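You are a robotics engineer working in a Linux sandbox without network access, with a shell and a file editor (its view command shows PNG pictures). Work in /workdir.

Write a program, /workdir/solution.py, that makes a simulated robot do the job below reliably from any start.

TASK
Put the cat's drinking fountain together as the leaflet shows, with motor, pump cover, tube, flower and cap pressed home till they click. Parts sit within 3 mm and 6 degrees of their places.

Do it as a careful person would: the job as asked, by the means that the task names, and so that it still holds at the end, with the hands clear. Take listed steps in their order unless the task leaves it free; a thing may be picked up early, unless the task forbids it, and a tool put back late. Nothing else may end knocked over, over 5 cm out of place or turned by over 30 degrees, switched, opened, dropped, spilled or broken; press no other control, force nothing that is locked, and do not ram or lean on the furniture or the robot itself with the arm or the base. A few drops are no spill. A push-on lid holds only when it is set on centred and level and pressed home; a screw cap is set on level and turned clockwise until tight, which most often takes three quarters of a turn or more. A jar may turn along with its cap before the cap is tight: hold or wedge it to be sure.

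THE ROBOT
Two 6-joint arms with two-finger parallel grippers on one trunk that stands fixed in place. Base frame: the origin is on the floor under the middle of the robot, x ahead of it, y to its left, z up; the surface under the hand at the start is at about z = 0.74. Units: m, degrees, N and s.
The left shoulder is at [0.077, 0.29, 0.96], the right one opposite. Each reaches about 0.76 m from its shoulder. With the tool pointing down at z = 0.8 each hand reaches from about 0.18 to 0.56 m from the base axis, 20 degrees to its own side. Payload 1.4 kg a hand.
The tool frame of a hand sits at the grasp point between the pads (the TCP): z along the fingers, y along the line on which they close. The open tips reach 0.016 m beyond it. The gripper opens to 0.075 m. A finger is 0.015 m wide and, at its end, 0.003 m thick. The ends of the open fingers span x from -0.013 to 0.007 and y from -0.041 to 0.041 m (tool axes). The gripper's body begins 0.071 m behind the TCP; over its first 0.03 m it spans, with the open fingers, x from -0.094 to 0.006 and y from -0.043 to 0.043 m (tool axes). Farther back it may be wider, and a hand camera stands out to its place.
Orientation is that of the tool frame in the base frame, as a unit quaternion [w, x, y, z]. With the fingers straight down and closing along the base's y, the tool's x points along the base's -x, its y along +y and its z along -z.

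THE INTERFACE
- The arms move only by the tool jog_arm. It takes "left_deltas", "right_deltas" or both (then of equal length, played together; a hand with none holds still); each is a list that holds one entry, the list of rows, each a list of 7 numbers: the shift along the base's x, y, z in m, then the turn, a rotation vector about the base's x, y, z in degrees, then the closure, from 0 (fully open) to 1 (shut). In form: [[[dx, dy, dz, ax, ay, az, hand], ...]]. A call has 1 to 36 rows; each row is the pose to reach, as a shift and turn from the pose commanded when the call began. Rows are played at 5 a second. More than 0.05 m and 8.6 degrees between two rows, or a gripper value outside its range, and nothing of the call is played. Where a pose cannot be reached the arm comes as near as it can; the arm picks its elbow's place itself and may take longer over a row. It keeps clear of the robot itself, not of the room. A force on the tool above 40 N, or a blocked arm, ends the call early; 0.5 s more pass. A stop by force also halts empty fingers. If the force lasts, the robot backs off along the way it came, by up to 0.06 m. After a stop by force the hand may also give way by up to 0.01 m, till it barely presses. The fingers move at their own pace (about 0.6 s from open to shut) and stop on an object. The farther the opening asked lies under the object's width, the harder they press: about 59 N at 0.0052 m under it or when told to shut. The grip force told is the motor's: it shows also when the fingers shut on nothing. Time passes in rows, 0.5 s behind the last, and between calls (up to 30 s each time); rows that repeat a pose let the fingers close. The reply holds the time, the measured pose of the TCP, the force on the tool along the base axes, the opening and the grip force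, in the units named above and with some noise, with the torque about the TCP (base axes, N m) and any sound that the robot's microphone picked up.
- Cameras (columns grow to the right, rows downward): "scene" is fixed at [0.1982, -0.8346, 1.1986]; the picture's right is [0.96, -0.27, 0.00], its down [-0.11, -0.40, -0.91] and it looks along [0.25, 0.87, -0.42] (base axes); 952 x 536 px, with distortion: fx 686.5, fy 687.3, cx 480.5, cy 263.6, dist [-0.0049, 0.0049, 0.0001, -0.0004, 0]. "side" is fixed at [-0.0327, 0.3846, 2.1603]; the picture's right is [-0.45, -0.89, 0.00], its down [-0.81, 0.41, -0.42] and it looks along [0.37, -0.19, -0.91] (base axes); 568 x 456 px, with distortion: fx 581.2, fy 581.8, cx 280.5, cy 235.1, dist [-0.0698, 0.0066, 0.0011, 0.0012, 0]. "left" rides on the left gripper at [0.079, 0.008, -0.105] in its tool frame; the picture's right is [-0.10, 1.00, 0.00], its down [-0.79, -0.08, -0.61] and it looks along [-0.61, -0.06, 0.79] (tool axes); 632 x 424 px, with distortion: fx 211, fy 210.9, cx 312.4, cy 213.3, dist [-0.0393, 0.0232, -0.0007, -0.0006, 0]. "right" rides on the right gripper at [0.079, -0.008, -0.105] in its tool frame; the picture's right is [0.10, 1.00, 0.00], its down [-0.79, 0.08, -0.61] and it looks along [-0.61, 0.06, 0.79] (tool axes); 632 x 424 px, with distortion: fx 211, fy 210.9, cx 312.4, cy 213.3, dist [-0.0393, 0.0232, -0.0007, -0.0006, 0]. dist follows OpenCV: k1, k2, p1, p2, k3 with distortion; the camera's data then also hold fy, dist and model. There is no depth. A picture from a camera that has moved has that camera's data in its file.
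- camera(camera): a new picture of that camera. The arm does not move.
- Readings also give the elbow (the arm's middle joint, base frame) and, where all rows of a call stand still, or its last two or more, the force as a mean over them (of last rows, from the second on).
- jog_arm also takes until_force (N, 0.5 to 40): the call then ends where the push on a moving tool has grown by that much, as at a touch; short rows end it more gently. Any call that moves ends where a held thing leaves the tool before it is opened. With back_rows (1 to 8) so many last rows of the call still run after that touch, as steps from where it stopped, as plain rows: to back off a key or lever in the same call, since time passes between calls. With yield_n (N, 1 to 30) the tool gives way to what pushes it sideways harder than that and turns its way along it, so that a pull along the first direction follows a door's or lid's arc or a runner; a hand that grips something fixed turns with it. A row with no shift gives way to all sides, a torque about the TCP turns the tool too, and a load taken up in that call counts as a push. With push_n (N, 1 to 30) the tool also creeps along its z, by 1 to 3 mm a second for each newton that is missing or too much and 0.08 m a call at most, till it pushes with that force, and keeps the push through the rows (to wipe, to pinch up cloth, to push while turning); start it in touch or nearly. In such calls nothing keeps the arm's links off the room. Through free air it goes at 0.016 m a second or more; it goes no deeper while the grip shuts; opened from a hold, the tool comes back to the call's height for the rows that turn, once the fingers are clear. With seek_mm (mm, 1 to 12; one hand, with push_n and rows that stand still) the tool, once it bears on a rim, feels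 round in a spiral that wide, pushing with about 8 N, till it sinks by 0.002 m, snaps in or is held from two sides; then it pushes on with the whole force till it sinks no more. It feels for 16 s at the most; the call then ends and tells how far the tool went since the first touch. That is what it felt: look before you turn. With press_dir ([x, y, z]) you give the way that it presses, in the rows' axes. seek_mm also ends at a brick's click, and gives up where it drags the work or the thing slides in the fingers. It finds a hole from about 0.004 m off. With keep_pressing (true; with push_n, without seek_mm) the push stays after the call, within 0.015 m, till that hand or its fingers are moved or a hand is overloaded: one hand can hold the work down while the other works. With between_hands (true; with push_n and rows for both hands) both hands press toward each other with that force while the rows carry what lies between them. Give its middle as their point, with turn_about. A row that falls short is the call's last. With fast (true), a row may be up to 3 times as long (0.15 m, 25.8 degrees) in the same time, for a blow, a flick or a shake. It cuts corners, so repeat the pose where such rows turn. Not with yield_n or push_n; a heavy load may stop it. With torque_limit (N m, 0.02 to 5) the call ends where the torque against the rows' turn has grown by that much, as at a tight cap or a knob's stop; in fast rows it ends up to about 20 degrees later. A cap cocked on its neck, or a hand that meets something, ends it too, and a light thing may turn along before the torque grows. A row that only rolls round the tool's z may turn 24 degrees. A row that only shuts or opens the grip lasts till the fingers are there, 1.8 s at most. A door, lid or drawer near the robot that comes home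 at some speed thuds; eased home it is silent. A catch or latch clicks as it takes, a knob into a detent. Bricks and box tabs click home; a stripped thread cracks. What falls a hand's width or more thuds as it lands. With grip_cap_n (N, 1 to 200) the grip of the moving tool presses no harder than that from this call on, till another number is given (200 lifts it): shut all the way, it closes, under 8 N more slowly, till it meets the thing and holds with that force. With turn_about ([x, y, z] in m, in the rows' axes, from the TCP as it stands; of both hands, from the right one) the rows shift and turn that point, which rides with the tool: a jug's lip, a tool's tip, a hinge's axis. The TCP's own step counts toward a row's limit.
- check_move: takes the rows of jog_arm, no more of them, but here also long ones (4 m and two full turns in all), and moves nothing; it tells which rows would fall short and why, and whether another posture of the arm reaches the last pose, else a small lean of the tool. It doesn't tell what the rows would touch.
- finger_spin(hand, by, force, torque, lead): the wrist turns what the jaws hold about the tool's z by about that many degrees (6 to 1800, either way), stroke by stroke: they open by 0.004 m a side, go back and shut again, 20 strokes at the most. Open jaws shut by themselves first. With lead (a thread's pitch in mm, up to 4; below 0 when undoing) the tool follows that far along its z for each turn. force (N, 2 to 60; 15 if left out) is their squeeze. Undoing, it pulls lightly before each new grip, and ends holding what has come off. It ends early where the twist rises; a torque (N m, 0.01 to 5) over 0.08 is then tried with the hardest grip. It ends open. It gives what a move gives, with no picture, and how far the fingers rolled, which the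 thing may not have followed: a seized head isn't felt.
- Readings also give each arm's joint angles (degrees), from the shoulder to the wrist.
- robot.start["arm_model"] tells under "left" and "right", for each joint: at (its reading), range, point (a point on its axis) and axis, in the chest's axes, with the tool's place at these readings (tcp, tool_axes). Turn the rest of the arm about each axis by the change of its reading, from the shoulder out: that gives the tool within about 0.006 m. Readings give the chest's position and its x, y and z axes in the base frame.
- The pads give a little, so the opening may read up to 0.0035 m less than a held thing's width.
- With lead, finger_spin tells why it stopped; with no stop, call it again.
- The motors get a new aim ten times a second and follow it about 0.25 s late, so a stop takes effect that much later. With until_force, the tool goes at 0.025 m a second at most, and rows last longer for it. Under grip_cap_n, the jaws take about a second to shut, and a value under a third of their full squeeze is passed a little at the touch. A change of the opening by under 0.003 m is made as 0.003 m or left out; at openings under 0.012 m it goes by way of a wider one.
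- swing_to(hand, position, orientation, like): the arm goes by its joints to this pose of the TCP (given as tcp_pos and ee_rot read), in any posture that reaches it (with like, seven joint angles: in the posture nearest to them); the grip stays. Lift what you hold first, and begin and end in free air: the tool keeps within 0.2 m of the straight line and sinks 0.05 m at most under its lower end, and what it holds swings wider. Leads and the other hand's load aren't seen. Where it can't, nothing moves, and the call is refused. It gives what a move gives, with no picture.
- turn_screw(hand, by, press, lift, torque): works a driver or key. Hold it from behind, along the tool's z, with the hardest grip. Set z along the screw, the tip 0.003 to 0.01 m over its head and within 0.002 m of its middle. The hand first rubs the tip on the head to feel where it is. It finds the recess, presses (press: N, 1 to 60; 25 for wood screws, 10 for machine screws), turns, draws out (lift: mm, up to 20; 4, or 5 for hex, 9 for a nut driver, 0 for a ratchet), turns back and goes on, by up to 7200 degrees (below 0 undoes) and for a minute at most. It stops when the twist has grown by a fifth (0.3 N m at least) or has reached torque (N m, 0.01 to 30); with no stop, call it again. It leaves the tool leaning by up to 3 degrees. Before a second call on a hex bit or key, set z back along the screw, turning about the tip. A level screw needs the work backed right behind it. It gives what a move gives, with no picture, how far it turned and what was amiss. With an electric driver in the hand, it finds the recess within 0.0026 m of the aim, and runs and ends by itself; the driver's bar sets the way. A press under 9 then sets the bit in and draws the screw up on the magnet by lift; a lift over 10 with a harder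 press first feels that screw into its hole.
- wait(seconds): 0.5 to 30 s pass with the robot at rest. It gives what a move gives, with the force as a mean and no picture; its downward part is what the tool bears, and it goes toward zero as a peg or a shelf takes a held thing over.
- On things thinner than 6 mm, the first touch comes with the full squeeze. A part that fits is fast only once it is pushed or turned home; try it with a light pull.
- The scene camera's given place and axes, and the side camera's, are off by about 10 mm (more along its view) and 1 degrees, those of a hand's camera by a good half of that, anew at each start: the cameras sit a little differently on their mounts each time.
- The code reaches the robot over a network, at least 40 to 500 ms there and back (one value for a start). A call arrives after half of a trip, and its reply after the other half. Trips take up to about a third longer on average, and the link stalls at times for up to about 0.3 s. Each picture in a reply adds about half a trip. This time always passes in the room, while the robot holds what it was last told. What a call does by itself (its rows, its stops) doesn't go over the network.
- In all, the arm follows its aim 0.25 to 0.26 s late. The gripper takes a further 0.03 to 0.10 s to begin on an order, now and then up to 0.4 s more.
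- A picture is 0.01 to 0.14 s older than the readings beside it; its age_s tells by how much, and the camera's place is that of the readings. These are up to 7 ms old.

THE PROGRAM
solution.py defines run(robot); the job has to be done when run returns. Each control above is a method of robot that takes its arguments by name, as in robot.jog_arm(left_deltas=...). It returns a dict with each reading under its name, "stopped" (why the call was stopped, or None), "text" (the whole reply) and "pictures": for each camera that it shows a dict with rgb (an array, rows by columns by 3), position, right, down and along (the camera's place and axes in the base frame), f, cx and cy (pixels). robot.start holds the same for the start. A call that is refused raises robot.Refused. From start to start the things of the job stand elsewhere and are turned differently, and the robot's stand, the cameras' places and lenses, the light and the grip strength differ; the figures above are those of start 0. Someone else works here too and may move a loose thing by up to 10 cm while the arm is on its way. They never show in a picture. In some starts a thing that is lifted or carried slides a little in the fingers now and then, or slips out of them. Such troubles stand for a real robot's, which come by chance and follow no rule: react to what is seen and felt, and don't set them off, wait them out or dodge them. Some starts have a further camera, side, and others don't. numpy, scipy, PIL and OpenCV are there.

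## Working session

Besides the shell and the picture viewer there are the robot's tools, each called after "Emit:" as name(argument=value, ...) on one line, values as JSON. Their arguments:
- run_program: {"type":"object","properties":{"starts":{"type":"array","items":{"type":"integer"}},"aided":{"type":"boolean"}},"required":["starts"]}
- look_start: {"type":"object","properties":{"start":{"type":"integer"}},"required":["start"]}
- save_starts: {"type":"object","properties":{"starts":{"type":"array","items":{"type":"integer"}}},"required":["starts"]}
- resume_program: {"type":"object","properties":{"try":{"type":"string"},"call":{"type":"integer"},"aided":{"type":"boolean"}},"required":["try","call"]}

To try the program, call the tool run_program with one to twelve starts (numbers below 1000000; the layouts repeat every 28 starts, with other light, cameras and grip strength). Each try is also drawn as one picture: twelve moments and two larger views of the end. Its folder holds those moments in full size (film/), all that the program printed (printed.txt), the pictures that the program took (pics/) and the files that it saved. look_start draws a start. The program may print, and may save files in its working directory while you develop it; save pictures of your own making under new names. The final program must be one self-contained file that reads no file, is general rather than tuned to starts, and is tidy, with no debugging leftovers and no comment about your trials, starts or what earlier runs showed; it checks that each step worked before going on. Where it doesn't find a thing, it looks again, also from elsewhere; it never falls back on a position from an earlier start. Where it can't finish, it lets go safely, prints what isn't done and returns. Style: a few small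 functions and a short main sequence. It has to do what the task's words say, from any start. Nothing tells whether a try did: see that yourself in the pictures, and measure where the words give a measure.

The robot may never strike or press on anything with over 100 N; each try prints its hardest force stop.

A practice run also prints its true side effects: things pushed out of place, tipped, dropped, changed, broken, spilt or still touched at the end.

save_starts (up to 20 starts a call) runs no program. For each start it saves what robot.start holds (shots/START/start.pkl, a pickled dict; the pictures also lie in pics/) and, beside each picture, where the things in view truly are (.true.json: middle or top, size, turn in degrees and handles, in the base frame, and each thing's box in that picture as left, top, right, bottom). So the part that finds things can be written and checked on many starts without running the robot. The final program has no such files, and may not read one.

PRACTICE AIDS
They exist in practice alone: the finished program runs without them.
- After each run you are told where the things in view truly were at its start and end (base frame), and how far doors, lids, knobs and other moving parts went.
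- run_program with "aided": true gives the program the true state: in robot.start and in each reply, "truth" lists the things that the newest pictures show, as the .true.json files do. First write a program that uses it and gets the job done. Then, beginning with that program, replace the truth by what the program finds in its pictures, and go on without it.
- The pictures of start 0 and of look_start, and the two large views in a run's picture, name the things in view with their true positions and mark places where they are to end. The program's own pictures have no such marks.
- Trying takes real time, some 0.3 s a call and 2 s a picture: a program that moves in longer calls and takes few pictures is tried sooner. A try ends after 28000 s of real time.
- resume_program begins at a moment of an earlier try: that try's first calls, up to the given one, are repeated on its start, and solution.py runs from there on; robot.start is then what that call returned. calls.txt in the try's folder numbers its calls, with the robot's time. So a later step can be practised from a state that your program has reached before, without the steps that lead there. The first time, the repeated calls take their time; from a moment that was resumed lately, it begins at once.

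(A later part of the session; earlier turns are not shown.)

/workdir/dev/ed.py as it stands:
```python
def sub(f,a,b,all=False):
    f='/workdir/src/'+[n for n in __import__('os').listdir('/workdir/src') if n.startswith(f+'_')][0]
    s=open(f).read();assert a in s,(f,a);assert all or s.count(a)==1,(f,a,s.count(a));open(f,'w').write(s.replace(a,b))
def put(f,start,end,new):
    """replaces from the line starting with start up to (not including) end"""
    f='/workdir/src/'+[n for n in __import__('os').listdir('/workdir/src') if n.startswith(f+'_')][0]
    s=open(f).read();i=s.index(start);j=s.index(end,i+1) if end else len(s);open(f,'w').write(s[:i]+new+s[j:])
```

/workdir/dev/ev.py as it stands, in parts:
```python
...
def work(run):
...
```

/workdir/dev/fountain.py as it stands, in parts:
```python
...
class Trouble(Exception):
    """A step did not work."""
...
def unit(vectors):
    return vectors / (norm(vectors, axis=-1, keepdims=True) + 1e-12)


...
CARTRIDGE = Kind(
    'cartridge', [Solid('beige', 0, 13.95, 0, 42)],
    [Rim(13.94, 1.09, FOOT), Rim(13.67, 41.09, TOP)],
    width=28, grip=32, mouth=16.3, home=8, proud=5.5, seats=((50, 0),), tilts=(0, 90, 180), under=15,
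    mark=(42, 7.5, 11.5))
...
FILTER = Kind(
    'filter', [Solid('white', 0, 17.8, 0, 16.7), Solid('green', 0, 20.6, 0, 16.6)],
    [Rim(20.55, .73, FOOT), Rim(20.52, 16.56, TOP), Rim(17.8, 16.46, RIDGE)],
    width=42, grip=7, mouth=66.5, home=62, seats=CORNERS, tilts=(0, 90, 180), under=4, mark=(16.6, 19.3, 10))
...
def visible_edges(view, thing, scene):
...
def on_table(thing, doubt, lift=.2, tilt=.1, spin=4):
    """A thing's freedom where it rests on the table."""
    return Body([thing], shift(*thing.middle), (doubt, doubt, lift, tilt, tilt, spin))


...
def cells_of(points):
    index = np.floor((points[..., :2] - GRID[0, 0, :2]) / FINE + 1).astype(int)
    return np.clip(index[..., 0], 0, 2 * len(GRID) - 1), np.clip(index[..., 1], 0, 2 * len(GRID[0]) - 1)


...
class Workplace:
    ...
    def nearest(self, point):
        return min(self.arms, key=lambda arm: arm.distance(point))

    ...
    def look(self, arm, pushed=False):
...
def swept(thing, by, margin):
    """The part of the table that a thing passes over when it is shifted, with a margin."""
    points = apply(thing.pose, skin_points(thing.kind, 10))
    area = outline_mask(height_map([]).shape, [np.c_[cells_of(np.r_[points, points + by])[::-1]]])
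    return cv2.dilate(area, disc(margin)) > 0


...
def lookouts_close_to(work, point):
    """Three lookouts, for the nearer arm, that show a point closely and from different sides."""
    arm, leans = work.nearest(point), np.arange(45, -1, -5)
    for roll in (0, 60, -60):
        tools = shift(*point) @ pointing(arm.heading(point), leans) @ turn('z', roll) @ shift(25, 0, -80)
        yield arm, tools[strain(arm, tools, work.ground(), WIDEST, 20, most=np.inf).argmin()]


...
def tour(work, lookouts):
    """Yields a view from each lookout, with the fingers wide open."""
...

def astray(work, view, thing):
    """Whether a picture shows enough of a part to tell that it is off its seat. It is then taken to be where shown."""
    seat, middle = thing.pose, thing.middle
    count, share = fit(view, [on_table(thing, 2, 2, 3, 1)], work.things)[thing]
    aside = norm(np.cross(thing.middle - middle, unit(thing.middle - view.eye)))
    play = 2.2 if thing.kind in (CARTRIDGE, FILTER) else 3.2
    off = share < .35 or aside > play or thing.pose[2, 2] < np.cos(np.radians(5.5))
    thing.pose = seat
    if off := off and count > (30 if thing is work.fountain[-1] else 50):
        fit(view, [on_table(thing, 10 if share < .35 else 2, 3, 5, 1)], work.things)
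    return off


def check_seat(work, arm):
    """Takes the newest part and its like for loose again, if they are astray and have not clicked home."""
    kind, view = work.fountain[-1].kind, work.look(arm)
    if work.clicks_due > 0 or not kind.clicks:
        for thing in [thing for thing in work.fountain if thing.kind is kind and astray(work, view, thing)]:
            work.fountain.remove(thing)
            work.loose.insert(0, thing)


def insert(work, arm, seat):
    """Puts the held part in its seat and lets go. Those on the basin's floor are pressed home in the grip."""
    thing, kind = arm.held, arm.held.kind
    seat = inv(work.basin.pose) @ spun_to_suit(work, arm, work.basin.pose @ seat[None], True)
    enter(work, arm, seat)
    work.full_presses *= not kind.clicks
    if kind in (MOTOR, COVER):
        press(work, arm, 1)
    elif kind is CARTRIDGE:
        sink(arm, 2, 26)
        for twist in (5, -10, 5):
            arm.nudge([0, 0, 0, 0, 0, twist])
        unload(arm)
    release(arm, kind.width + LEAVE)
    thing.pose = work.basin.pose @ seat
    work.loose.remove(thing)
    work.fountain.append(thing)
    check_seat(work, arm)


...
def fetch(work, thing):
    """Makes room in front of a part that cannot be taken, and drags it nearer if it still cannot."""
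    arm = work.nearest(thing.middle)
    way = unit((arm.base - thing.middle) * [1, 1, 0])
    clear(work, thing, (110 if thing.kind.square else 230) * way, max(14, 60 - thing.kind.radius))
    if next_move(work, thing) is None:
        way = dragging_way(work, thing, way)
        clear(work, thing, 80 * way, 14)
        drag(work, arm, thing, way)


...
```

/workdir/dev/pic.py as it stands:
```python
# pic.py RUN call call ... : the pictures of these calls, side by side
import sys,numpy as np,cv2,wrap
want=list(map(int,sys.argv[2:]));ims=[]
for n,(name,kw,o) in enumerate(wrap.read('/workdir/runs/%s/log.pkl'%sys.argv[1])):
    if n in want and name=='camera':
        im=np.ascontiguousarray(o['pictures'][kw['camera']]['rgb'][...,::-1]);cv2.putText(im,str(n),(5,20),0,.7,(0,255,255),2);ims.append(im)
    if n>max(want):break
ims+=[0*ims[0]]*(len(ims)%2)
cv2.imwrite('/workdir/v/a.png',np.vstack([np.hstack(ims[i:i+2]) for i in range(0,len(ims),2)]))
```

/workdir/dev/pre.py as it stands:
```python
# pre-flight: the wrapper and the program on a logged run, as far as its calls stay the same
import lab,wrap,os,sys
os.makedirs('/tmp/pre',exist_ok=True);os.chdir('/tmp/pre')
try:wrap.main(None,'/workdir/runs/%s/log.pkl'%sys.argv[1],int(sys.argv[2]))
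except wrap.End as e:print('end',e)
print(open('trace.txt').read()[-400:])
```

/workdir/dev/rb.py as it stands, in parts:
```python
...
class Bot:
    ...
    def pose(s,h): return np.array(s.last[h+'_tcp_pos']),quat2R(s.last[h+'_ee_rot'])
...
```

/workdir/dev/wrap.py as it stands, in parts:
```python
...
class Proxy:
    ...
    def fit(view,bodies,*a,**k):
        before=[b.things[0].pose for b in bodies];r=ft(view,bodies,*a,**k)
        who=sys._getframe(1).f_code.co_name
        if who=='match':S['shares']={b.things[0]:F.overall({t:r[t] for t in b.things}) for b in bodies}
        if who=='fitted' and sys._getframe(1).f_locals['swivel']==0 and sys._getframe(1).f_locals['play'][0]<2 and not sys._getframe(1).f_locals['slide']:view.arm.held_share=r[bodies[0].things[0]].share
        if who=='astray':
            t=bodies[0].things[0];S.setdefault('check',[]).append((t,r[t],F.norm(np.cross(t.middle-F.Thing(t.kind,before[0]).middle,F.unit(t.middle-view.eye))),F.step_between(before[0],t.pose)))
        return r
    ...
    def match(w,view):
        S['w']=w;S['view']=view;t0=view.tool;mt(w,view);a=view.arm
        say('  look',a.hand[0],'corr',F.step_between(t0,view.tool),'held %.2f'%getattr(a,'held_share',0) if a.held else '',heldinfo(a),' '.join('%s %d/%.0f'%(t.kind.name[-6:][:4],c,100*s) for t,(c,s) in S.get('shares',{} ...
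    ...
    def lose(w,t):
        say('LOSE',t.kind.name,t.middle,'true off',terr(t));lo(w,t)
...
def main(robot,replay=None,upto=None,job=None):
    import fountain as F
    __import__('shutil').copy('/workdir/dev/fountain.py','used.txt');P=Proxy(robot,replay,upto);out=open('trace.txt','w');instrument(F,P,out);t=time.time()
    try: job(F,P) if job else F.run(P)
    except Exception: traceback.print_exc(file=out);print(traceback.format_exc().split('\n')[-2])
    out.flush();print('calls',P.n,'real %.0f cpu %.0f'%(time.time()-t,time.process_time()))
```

```bash
cd /workdir/dev; ./q 047_start206 774 818 150 | cut -c1-160; python pic.py 047_start206 778 812 >/dev/null
```

```text
#774 r unload [556.7 57.9 824.] L[-1.1 0.4 -1.9] F 0.5 w 40.5 e[-2.1 0.4 1.2] f61.2/62 t0.4/1
#775 @r [-0.1 0.1 0.3 0.1 0.1 0.] h0.68 e[-2.1 0.2 1.] f61.4/62 t1.5/1 basi 779/67
#775 RELEASE right 52
#776 r set_fingers [555.8 57.5 822.4] L[-0.3 0.9 0.1] F 0.9 w 51.6 e[-1.2 0.7 3.] f59.4/62 t1.5/0
#777 r release [555.6 57.2 843.7] L[-0.1 1.2 0.5] F -0.5 w 51.6 
#777 CHECK_SEAT right
#778 @r [-0. 0.1 0. -0. 0. -0.] basi 881/69
#778 seated filter off [-1.1 0.9 0.4] ([0.802, 0.819], 0, -91.0) -94.0 check 30/1.00 0.7 [-0.5 -0.2 -0.9 -1.5 0.5 0.] due 0
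#778 seated filter off [0.1 1.1 0.5] ([0.802, 0.819], 0, 145.0) -94.0 check 115/0.82 0.5 [0.2 -0.5 0. -0.4 0.3 -0.] due 0
#778 seated filter off [0.1 1.7 0.3] ([0.802, 0.819], 0, -57.0) -94.0 check 109/0.94 0.8 [0.9 0.7 -0.3 0. -0.3 -0.] due 0
#778 ASTRAY filter off [-2.7 3.2 1.] ([0.802, 0.819], 0, -21.0) -94.0 check 57/0.33 0.2 [-0.1 -0.4 -0.2 -2.3 2.6 -0.] due 0
#778 ASTRAY filter off [-2.7 3.2 1.] ([0.802, 0.819], 0, -21.0) -94.0 check 54/0.56 2.0 [1.6 -1.5 -0.6 -2.2 2.2 -0.] due 0
#778 SEARCH 
#778 NEXT_MOVE filter[563.3 58.3 809.8] None
#778 no plan
#778 FETCH filter[563.3 58.3 809.8]
#778 CLEAR filter[563.3 58.3 809.8] [-207.3 99.6 0.] 39.4
#778 NEXT_MOVE filter[563.3 58.3 809.8]
#778 no plan
#778 CLEAR filter[563.3 58.3 809.8] [14.8 78.6 0.] 14
#778 DRAG left filter[563.3 58.3 809.8] [0.2 1. 0.]
#780 r travel [305.1 -414.8 970.7] L[-0.4 1.9 -0.3] F 0.1 w 51.6 
#781 l travel [558.7 62.5 872.2] L[-0.4 -1.9 -2.] F -0.4 w 52.1 
#782 l set_fingers [559.4 62.1 870.6] L[-0.7 0.4 1.6] F -0.0 w 0.5 
#783 @l [-0.2 -0.1 -0.3 -0.4 -0.3 -0.1] basi 1100/72 filt 111/65
#784 l steer [556.4 61. 865.5] L[-0.1 1. 1.3] F -0.2 w 0.5 
#785 @l [0.6 0.9 -0.2 -0.2 -0.3 0.] basi 1087/72
#786 l steer [557.2 60.9 841.9] L[-0.6 0.9 -0.3] F 0.8 w 0.5 
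#787 @l [0.3 -0. 0.6 -0.2 -0.2 0.] basi 1053/73 filt 82/63
#787 SINK left 77.44960903100309 7
#788 l sink [557.2 59.8 837.5] L[-0.2 2. -0.3] F 1.5 w 0.5 
#789 l sink [558.2 59.9 834.9] L[-1.2 1.9 -0.4] F 1.5 w 0.5 
#790 l sink [558.3 59.3 834.] L[-1.3 2.5 -2.] F 4.3 w 0.5 
#791 l sink [558.7 59.3 833.4] L[-1.7 2.5 -3.9] F 5.2 w 0.5 
#792 l sink [559.4 58.2 833.1] L[-2.4 3.6 -6.1] F 7.3 w 0.5 
#793 l sink [559.9 57.5 832.4] L[-2.9 4.3 -7.9] F 11.4 w 0.5 
#794 l drag [564.4 70. 833.5] L[-2.7 16.4 -9.1] F 4.6 w 0.3 
#794 SINK left 77.44960903100309 7
#795 l sink [564.5 70.4 832.8] L[-2.8 16. -10.9] F 7.0 w 0.3 
#796 l sink [564.3 70.2 832.] L[-2.6 16.2 -12.6] F 11.1 w 0.3 
#797 l drag [572.4 91.7 831.5] L[-6. 19.2 -12.3] F 6.8 w 0.3 
#797 SINK left 77.44960903100309 7
#798 l sink [574.2 91.8 830.9] L[-7.8 19.1 -14.1] F 6.9 w 0.3 
#799 l sink [575.1 91.3 830.4] L[-8.7 19.5 -16.1] F 9.4 w 0.3 
#800 l drag [575.6 102.8 830.7] L[-4.5 32.6 -16.6] F 5.5 w 0.0 
#800 SINK left 77.44960903100309 7
#801 l sink [575.6 102.8 830.3] L[-4.5 32.5 -18.7] F 7.4 w 0.0 
#802 l sink [575.5 102.5 829.5] L[-4.4 32.8 -20.4] F 8.9 w 0.0 
#803 l sink [575.5 102.2 828.7] L[-4.4 33.1 -22.1] F 11.0 w 0.0 
#804 l drag [578.2 121.9 828.7] L[-2.4 38. -22.1] F 7.9 w 0.0 
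#805 l drag [579.7 114.6 832.] L[-1.8 7.5 -2.9] F 0.9 w 0.5 
#806 l drag [578.7 120.1 895.] L[-0.9 2. 4.1] F -0.7 w 0.5 
#807 follow basin [521.3 22.8 774.6] -> [539.5 41.2 774.9] True true off [-3.5 -1.2 0.1]
#807 follow filter [576.1 101.3 809.9] -> [576.1 101.3 809.9] False true off [-7.1 -18.3 0.1]
#807 @l [-0. -0. -0. 0. -0. -0.] 
#807 SEARCH 
#807 NEXT_MOVE filter[576.1 101.3 809.9] None
#807 plan left lean 25 r 549 joints [22. 59. 51. 49. 100. 33.] to [-38. 38. 62.] True
#807 PICK left filter[576.1 101.3 809.9] [-4. 2.3 24.]
#808 l travel [572.8 101.7 876.7] L[-1.6 1.4 1.3] F -0.2 w 0.5 
#809 l set_fingers [572.4 101.3 875.9] L[0.4 0.4 0.8] F 0.2 w 57.8 
#810 follow filter [576.1 101.3 809.9] -> [576.1 101.3 809.9] False true off [-7.1 -18.3 0.1]
#810 @l [0.6 0.9 -0.7 -0.1 0.1 0.] basi 931/75
#811 l steer [571.7 100.3 852.5] L[0.7 1.2 -1.] F 0.2 w 57.8 
#812 follow filter [576.1 101.3 809.9] -> [576.1 101.3 809.9] False true off [-7.1 -18.3 0.1]
#812 @l [0.1 0.2 0.7 -0.1 -0.3 0.] basi 865/69
#812 LOSE filter [576.1 101.3 809.9] true off [-7.1 -18.3 0.1]
#812 TROUBLE Trouble the filter is not where it was
#812 SEARCH 
#813 l travel [485.5 136.8 938.7] L[1.1 0.4 0.3] F 0.1 w 57.8 
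#814 l set_fingers [486. 136.4 939.3] L[-0.5 0.4 -0.6] F -0.5 w 74.8 
#815 @l [-0.4 -0.8 0.1 0.4 -0.2 -0.] basi 1422/75
#815 SEARCH 
#815 NEXT_MOVE dish[695.6 -315.2 757.2] None
#815 plan right lean 40 r 629 joints [-1. 67. 52. 19. 90. -4.] to [0. 0. 72.7] True
#815 PICK right dish[695.6 -315.2 757.2] [-7.1 0. 37.1]
#816 l travel [303.9 413.3 969.] L[0.3 1.2 0.4] F -0.0 w 74.8 
#817 r travel [687.3 -314.6 812.5] L[1.2 -0.4 -1.2] F 0.0 w 51.6 
#818 r set_fingers [688.2 -314.4 811.8] L[-0.9 -0.2 0.7] F -0.1 w 44.3 
```

View /workdir/v/a.png

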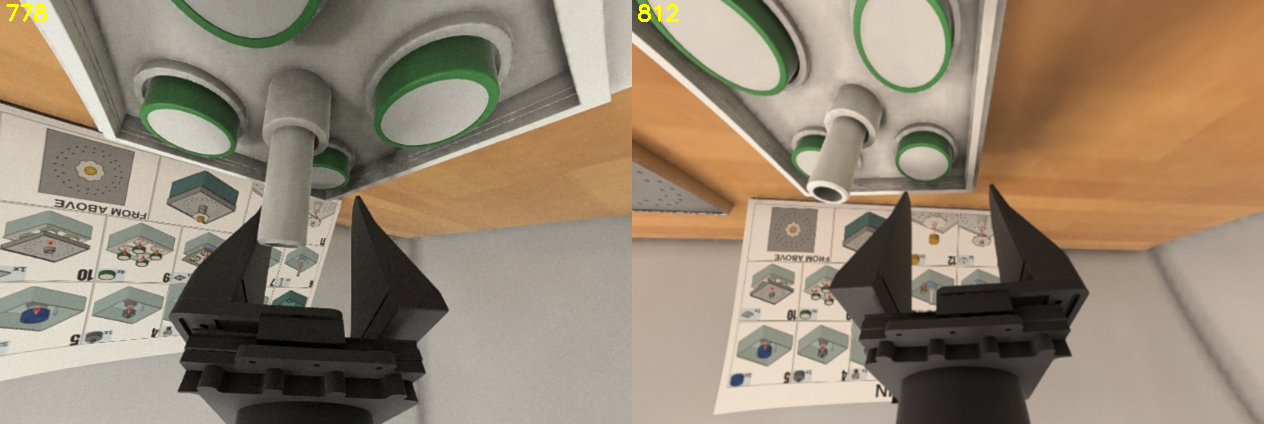

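```bash
cd /workdir/dev; cat > /tmp/e.py <<'E'
from ed import *
put('j','def astray(work, view, thing):','def insert(work, arm, seat):','''def astray(work, view, thing):
    """About how far a part is off its seat, if a picture shows enough of it to tell that it is; else nothing."""
    seat, middle = thing.pose, thing.middle
    count, share = fit(view, [on_table(thing, 2, 2, 3, 1)], work.things)[thing]
    aside = norm(np.cross(thing.middle - middle, unit(thing.middle - view.eye)))
    askew = aside > (2.2 if thing.kind in (CARTRIDGE, FILTER) else 3.2) or thing.pose[2, 2] < np.cos(np.radians(5.5))
    thing.pose = seat
    return (10 if share < .35 else 2 * askew) * (count > (30 if thing is work.fountain[-1] else 50))


def best_view(work, thing):
    """Of three pictures from close by, the one that shows most of a thing."""
    views = tour(work, lookouts_close_to(work, thing.middle))
    view = max(views, key=lambda view: len(visible_edges(view, thing, work.things).points))
    work.match(view)
    return view


def check_seat(work, arm):
    """Takes the newest part and its like for loose again, if they have not clicked and two looks show them astray."""
    kind, view = work.fountain[-1].kind, work.look(arm)
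    if work.clicks_due > 0 or not kind.clicks:
        for thing in [thing for thing in work.fountain if thing.kind is kind and astray(work, view, thing)]:
            view = best_view(work, thing)
            if off := astray(work, view, thing):
                fit(view, [on_table(thing, off, 3, 5, 1)], work.things)
                work.fountain.remove(thing)
                work.loose.insert(0, thing)


''')
sub('k','''    arm = work.nearest(thing.middle)
    way = unit(''','''    if swept(work.basin, 0, 0)[cells_of(thing.middle)]:
        work.lose(thing)
        raise Trouble(f'the {thing.kind.name} cannot be taken out of the fountain')
    arm = work.nearest(thing.middle)
    way = unit(''')
E
PYTHONPATH=. python /tmp/e.py; python -c "import lab"; python lint.py | tail -2
cat > /workdir/solution.py <<'E'
import sys
sys.path.insert(0,'/workdir/dev')
import wrap
def run(robot): wrap.main(robot,'/workdir/runs/047_start206/log.pkl',778)
E
timeout 500 env PYTHONPATH=/workdir/dev:$PYTHONPATH python pre.py 047_start206 779 | tail -4 | cut -c1-160; sed -n 776,781p ../runs/047_start206/calls.txt | cut -c1-120
```

```text
local edges {'eye'}
2148 lines; [0, 0, 0, 0]
#777 CHECK_SEAT  right
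#778   look r corr [-0.   0.1  0.  -0.   0.  -0. ]   basi 881/69
#780    jog r travel [ 317.  -386.   971.7] lag [-0.1  1.2  0.5] F -0.8 w 51.6 

776 1201.2 s jog_arm
777 1202.8 s jog_arm
778 1202.9 s camera
779 1213.8 s jog_arm
780 1215.4 s jog_arm
781 1223.1 s jog_arm
```

Emit:
resume_program(try="047_start206", call=778, aided=true)

```text
start 206: the program ran to its end; ended at 1634 s after 259 calls; force stops 0; side effects: none; picture: runs/048_start206/film.png
truly, at the start (base frame, m): fountain basin middle [0.625, -0.003, 0.775], turned -97.0 degrees; pump rotor middle [0.485, 0.304, 0.754], turned 71.0 degrees; pump sleeve middle [0.681, 0.155, 0.756], turned 82.0 degrees; level float middle [0.473, 0.181, 0.749], turned 41.0 degrees; mineral cartridge middle [0.475, -0.359, 0.761], turned -180.0 degrees; filter holder middle [0.761, 0.337, 0.753], turned 84.0 degrees; carbon filter middle [0.565, -0.194, 0.748], turned -116.0 degrees; carbon filter middle [0.691, -0.182, 0.748], turned -97.0 degrees; carbon filter middle [0.475, -0.437, 0.748], turned -62.0 degrees; carbon filter middle [0.486, -0.018, 0.748], turned 179.0 degrees; drinking dish middle [0.696, -0.311, 0.757], turned 90.0 degrees; pump motor middle [0.535, 0.142, 0.755], turned 153.0 degrees; pump cover middle [0.583, 0.232, 0.757], turned 118.0 degrees; riser tube middle [0.559, 0.393, 0.752], turned 24.0 degrees; flower spout middle [0.543, -0.338, 0.753], turned -46.0 degrees; bubbler cap middle [0.451, -0.227, 0.748], turned -89.0 degrees
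truly, at the end (base frame, m): fountain basin middle [0.521, 0.024, 0.775], turned -94.0 degrees; pump rotor middle [0.521, 0.025, 0.775], turned 41.0 degrees; pump sleeve middle [0.522, 0.024, 0.771], turned 49.0 degrees; level float middle [0.525, 0.074, 0.757], turned -38.0 degrees; mineral cartridge middle [0.518, -0.025, 0.769], turned -82.0 degrees; filter holder middle [0.52, 0.024, 0.813], turned -4.0 degrees; carbon filter middle [0.479, -0.011, 0.811], turned -91.0 degrees; carbon filter middle [0.556, -0.016, 0.811], turned -57.0 degrees; carbon filter middle [0.561, 0.06, 0.811], turned -21.0 degrees; carbon filter middle [0.486, 0.065, 0.811], turned 145.0 degrees; drinking dish middle [0.521, 0.024, 0.831], turned 86.0 degrees; pump motor middle [0.521, 0.024, 0.763], turned -165.0 degrees; pump cover middle [0.521, 0.024, 0.789], turned 69.0 degrees; riser tube middle [0.521, 0.024, 0.832], turned 62.0 degrees; flower spout middle [0.521, 0.024, 0.871], turned 4.0 degrees; bubbler cap middle [0.521, 0.024, 0.884], turned -75.0 degrees
The fountain is put together.
calls 1037 real 510 cpu 86
```

```bash
cd /workdir/dev; ./q 048_start206 777 790 150 | cut -c1-150; python -c "import lab"; python lint.py | tail -2; rm -rf ../src_bak12; cp -r ../src ../src_bak12; cp fountain.py ../solution.py; grep -n "open(\|truth\|pickle\|import " ../solution.py | cut -c1-100
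```

```text
#777 r release [555.6 57.2 843.7] L[-0.1 1.2 0.5] F -0.5 w 51.6 
#777 CHECK_SEAT right
#778 @r [-0. 0.1 0. -0. 0. -0.] basi 881/69
#780 r travel [305.1 -415. 971.2] L[-0.4 2.1 -0.8] F -0.4 w 51.6 
#781 l travel [506.7 85.9 904.] L[-0.9 0.2 -0.1] F -0.2 w 52.1 
#782 l set_fingers [507.7 86.2 904.8] L[-1. -0.3 -0.8] F -0.3 w 75.1 
#784 l travel [535.8 95.7 882.1] L[-1.3 -0.1 -1.6] F 0.5 w 75.1 
#787 l travel [516.1 56.8 906.8] L[0.7 -0. 0.5] F -0.5 w 75.1 
#788 @l [-0.7 0.3 -0.4 -0.3 -0. -0.] basi 1521/75
#788 seated filter off [-1.4 1.2 0.4] ([0.802, 0.819], 0, -91.0) -94.0 check 30/1.00 0.7 [-0.5 -0.2 -0.9 -1.5 0.5 0.] due 0
#788 seated filter off [0.3 1.4 0.5] ([0.802, 0.819], 0, 145.0) -94.0 check 115/0.82 0.5 [0.2 -0.5 0. -0.4 0.3 -0.] due 0
#788 seated filter off [-0.2 1.5 0.3] ([0.802, 0.819], 0, -57.0) -94.0 check 109/0.94 0.8 [0.9 0.7 -0.3 0. -0.3 -0.] due 0
#788 seated filter off [-0.5 1.7 0.4] ([0.802, 0.819], 0, -21.0) -94.0 check 57/0.33 0.2 [-0.1 -0.4 -0.2 -2.3 2.6 -0.] due 0
#788 seated filter off [-0.5 1.7 0.4] ([0.802, 0.819], 0, -21.0) -94.0 check 111/0.61 1.0 [-0.7 0.7 0.1 -0.6 -0.1 -0.] due 0
#788 SEARCH 
#788 NEXT_MOVE dish[695.6 -315.2 757.2] None
#788 plan right lean 40 r 629 joints [-3. 69. 49. 22. 79. -17.] to [0. 0. 72.7] True
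#788 PICK right dish[695.6 -315.2 757.2] [-6.8 -1.8 37.1]
#789 l travel [304.6 414.5 968.8] L[0.1 -0.4 1.2] F -0.2 w 75.1 
#790 r travel [689.4 -315.6 811.5] L[-0.6 -1.3 -0.3] F 0.2 w 51.6 
local edges {'eye'}
2148 lines; [0, 0, 0, 0]
7:import re
8:from collections import namedtuple
9:from contextlib import suppress
10:from dataclasses import dataclass
11:from functools import cache, partial
12:from itertools import product
14:import cv2
15:import numpy as np
16:from numpy.linalg import inv, norm
17:from scipy import ndimage
18:from scipy.optimize import least_squares
19:from scipy.spatial.distance import cdist
20:from scipy.spatial.transform import Rotation
```

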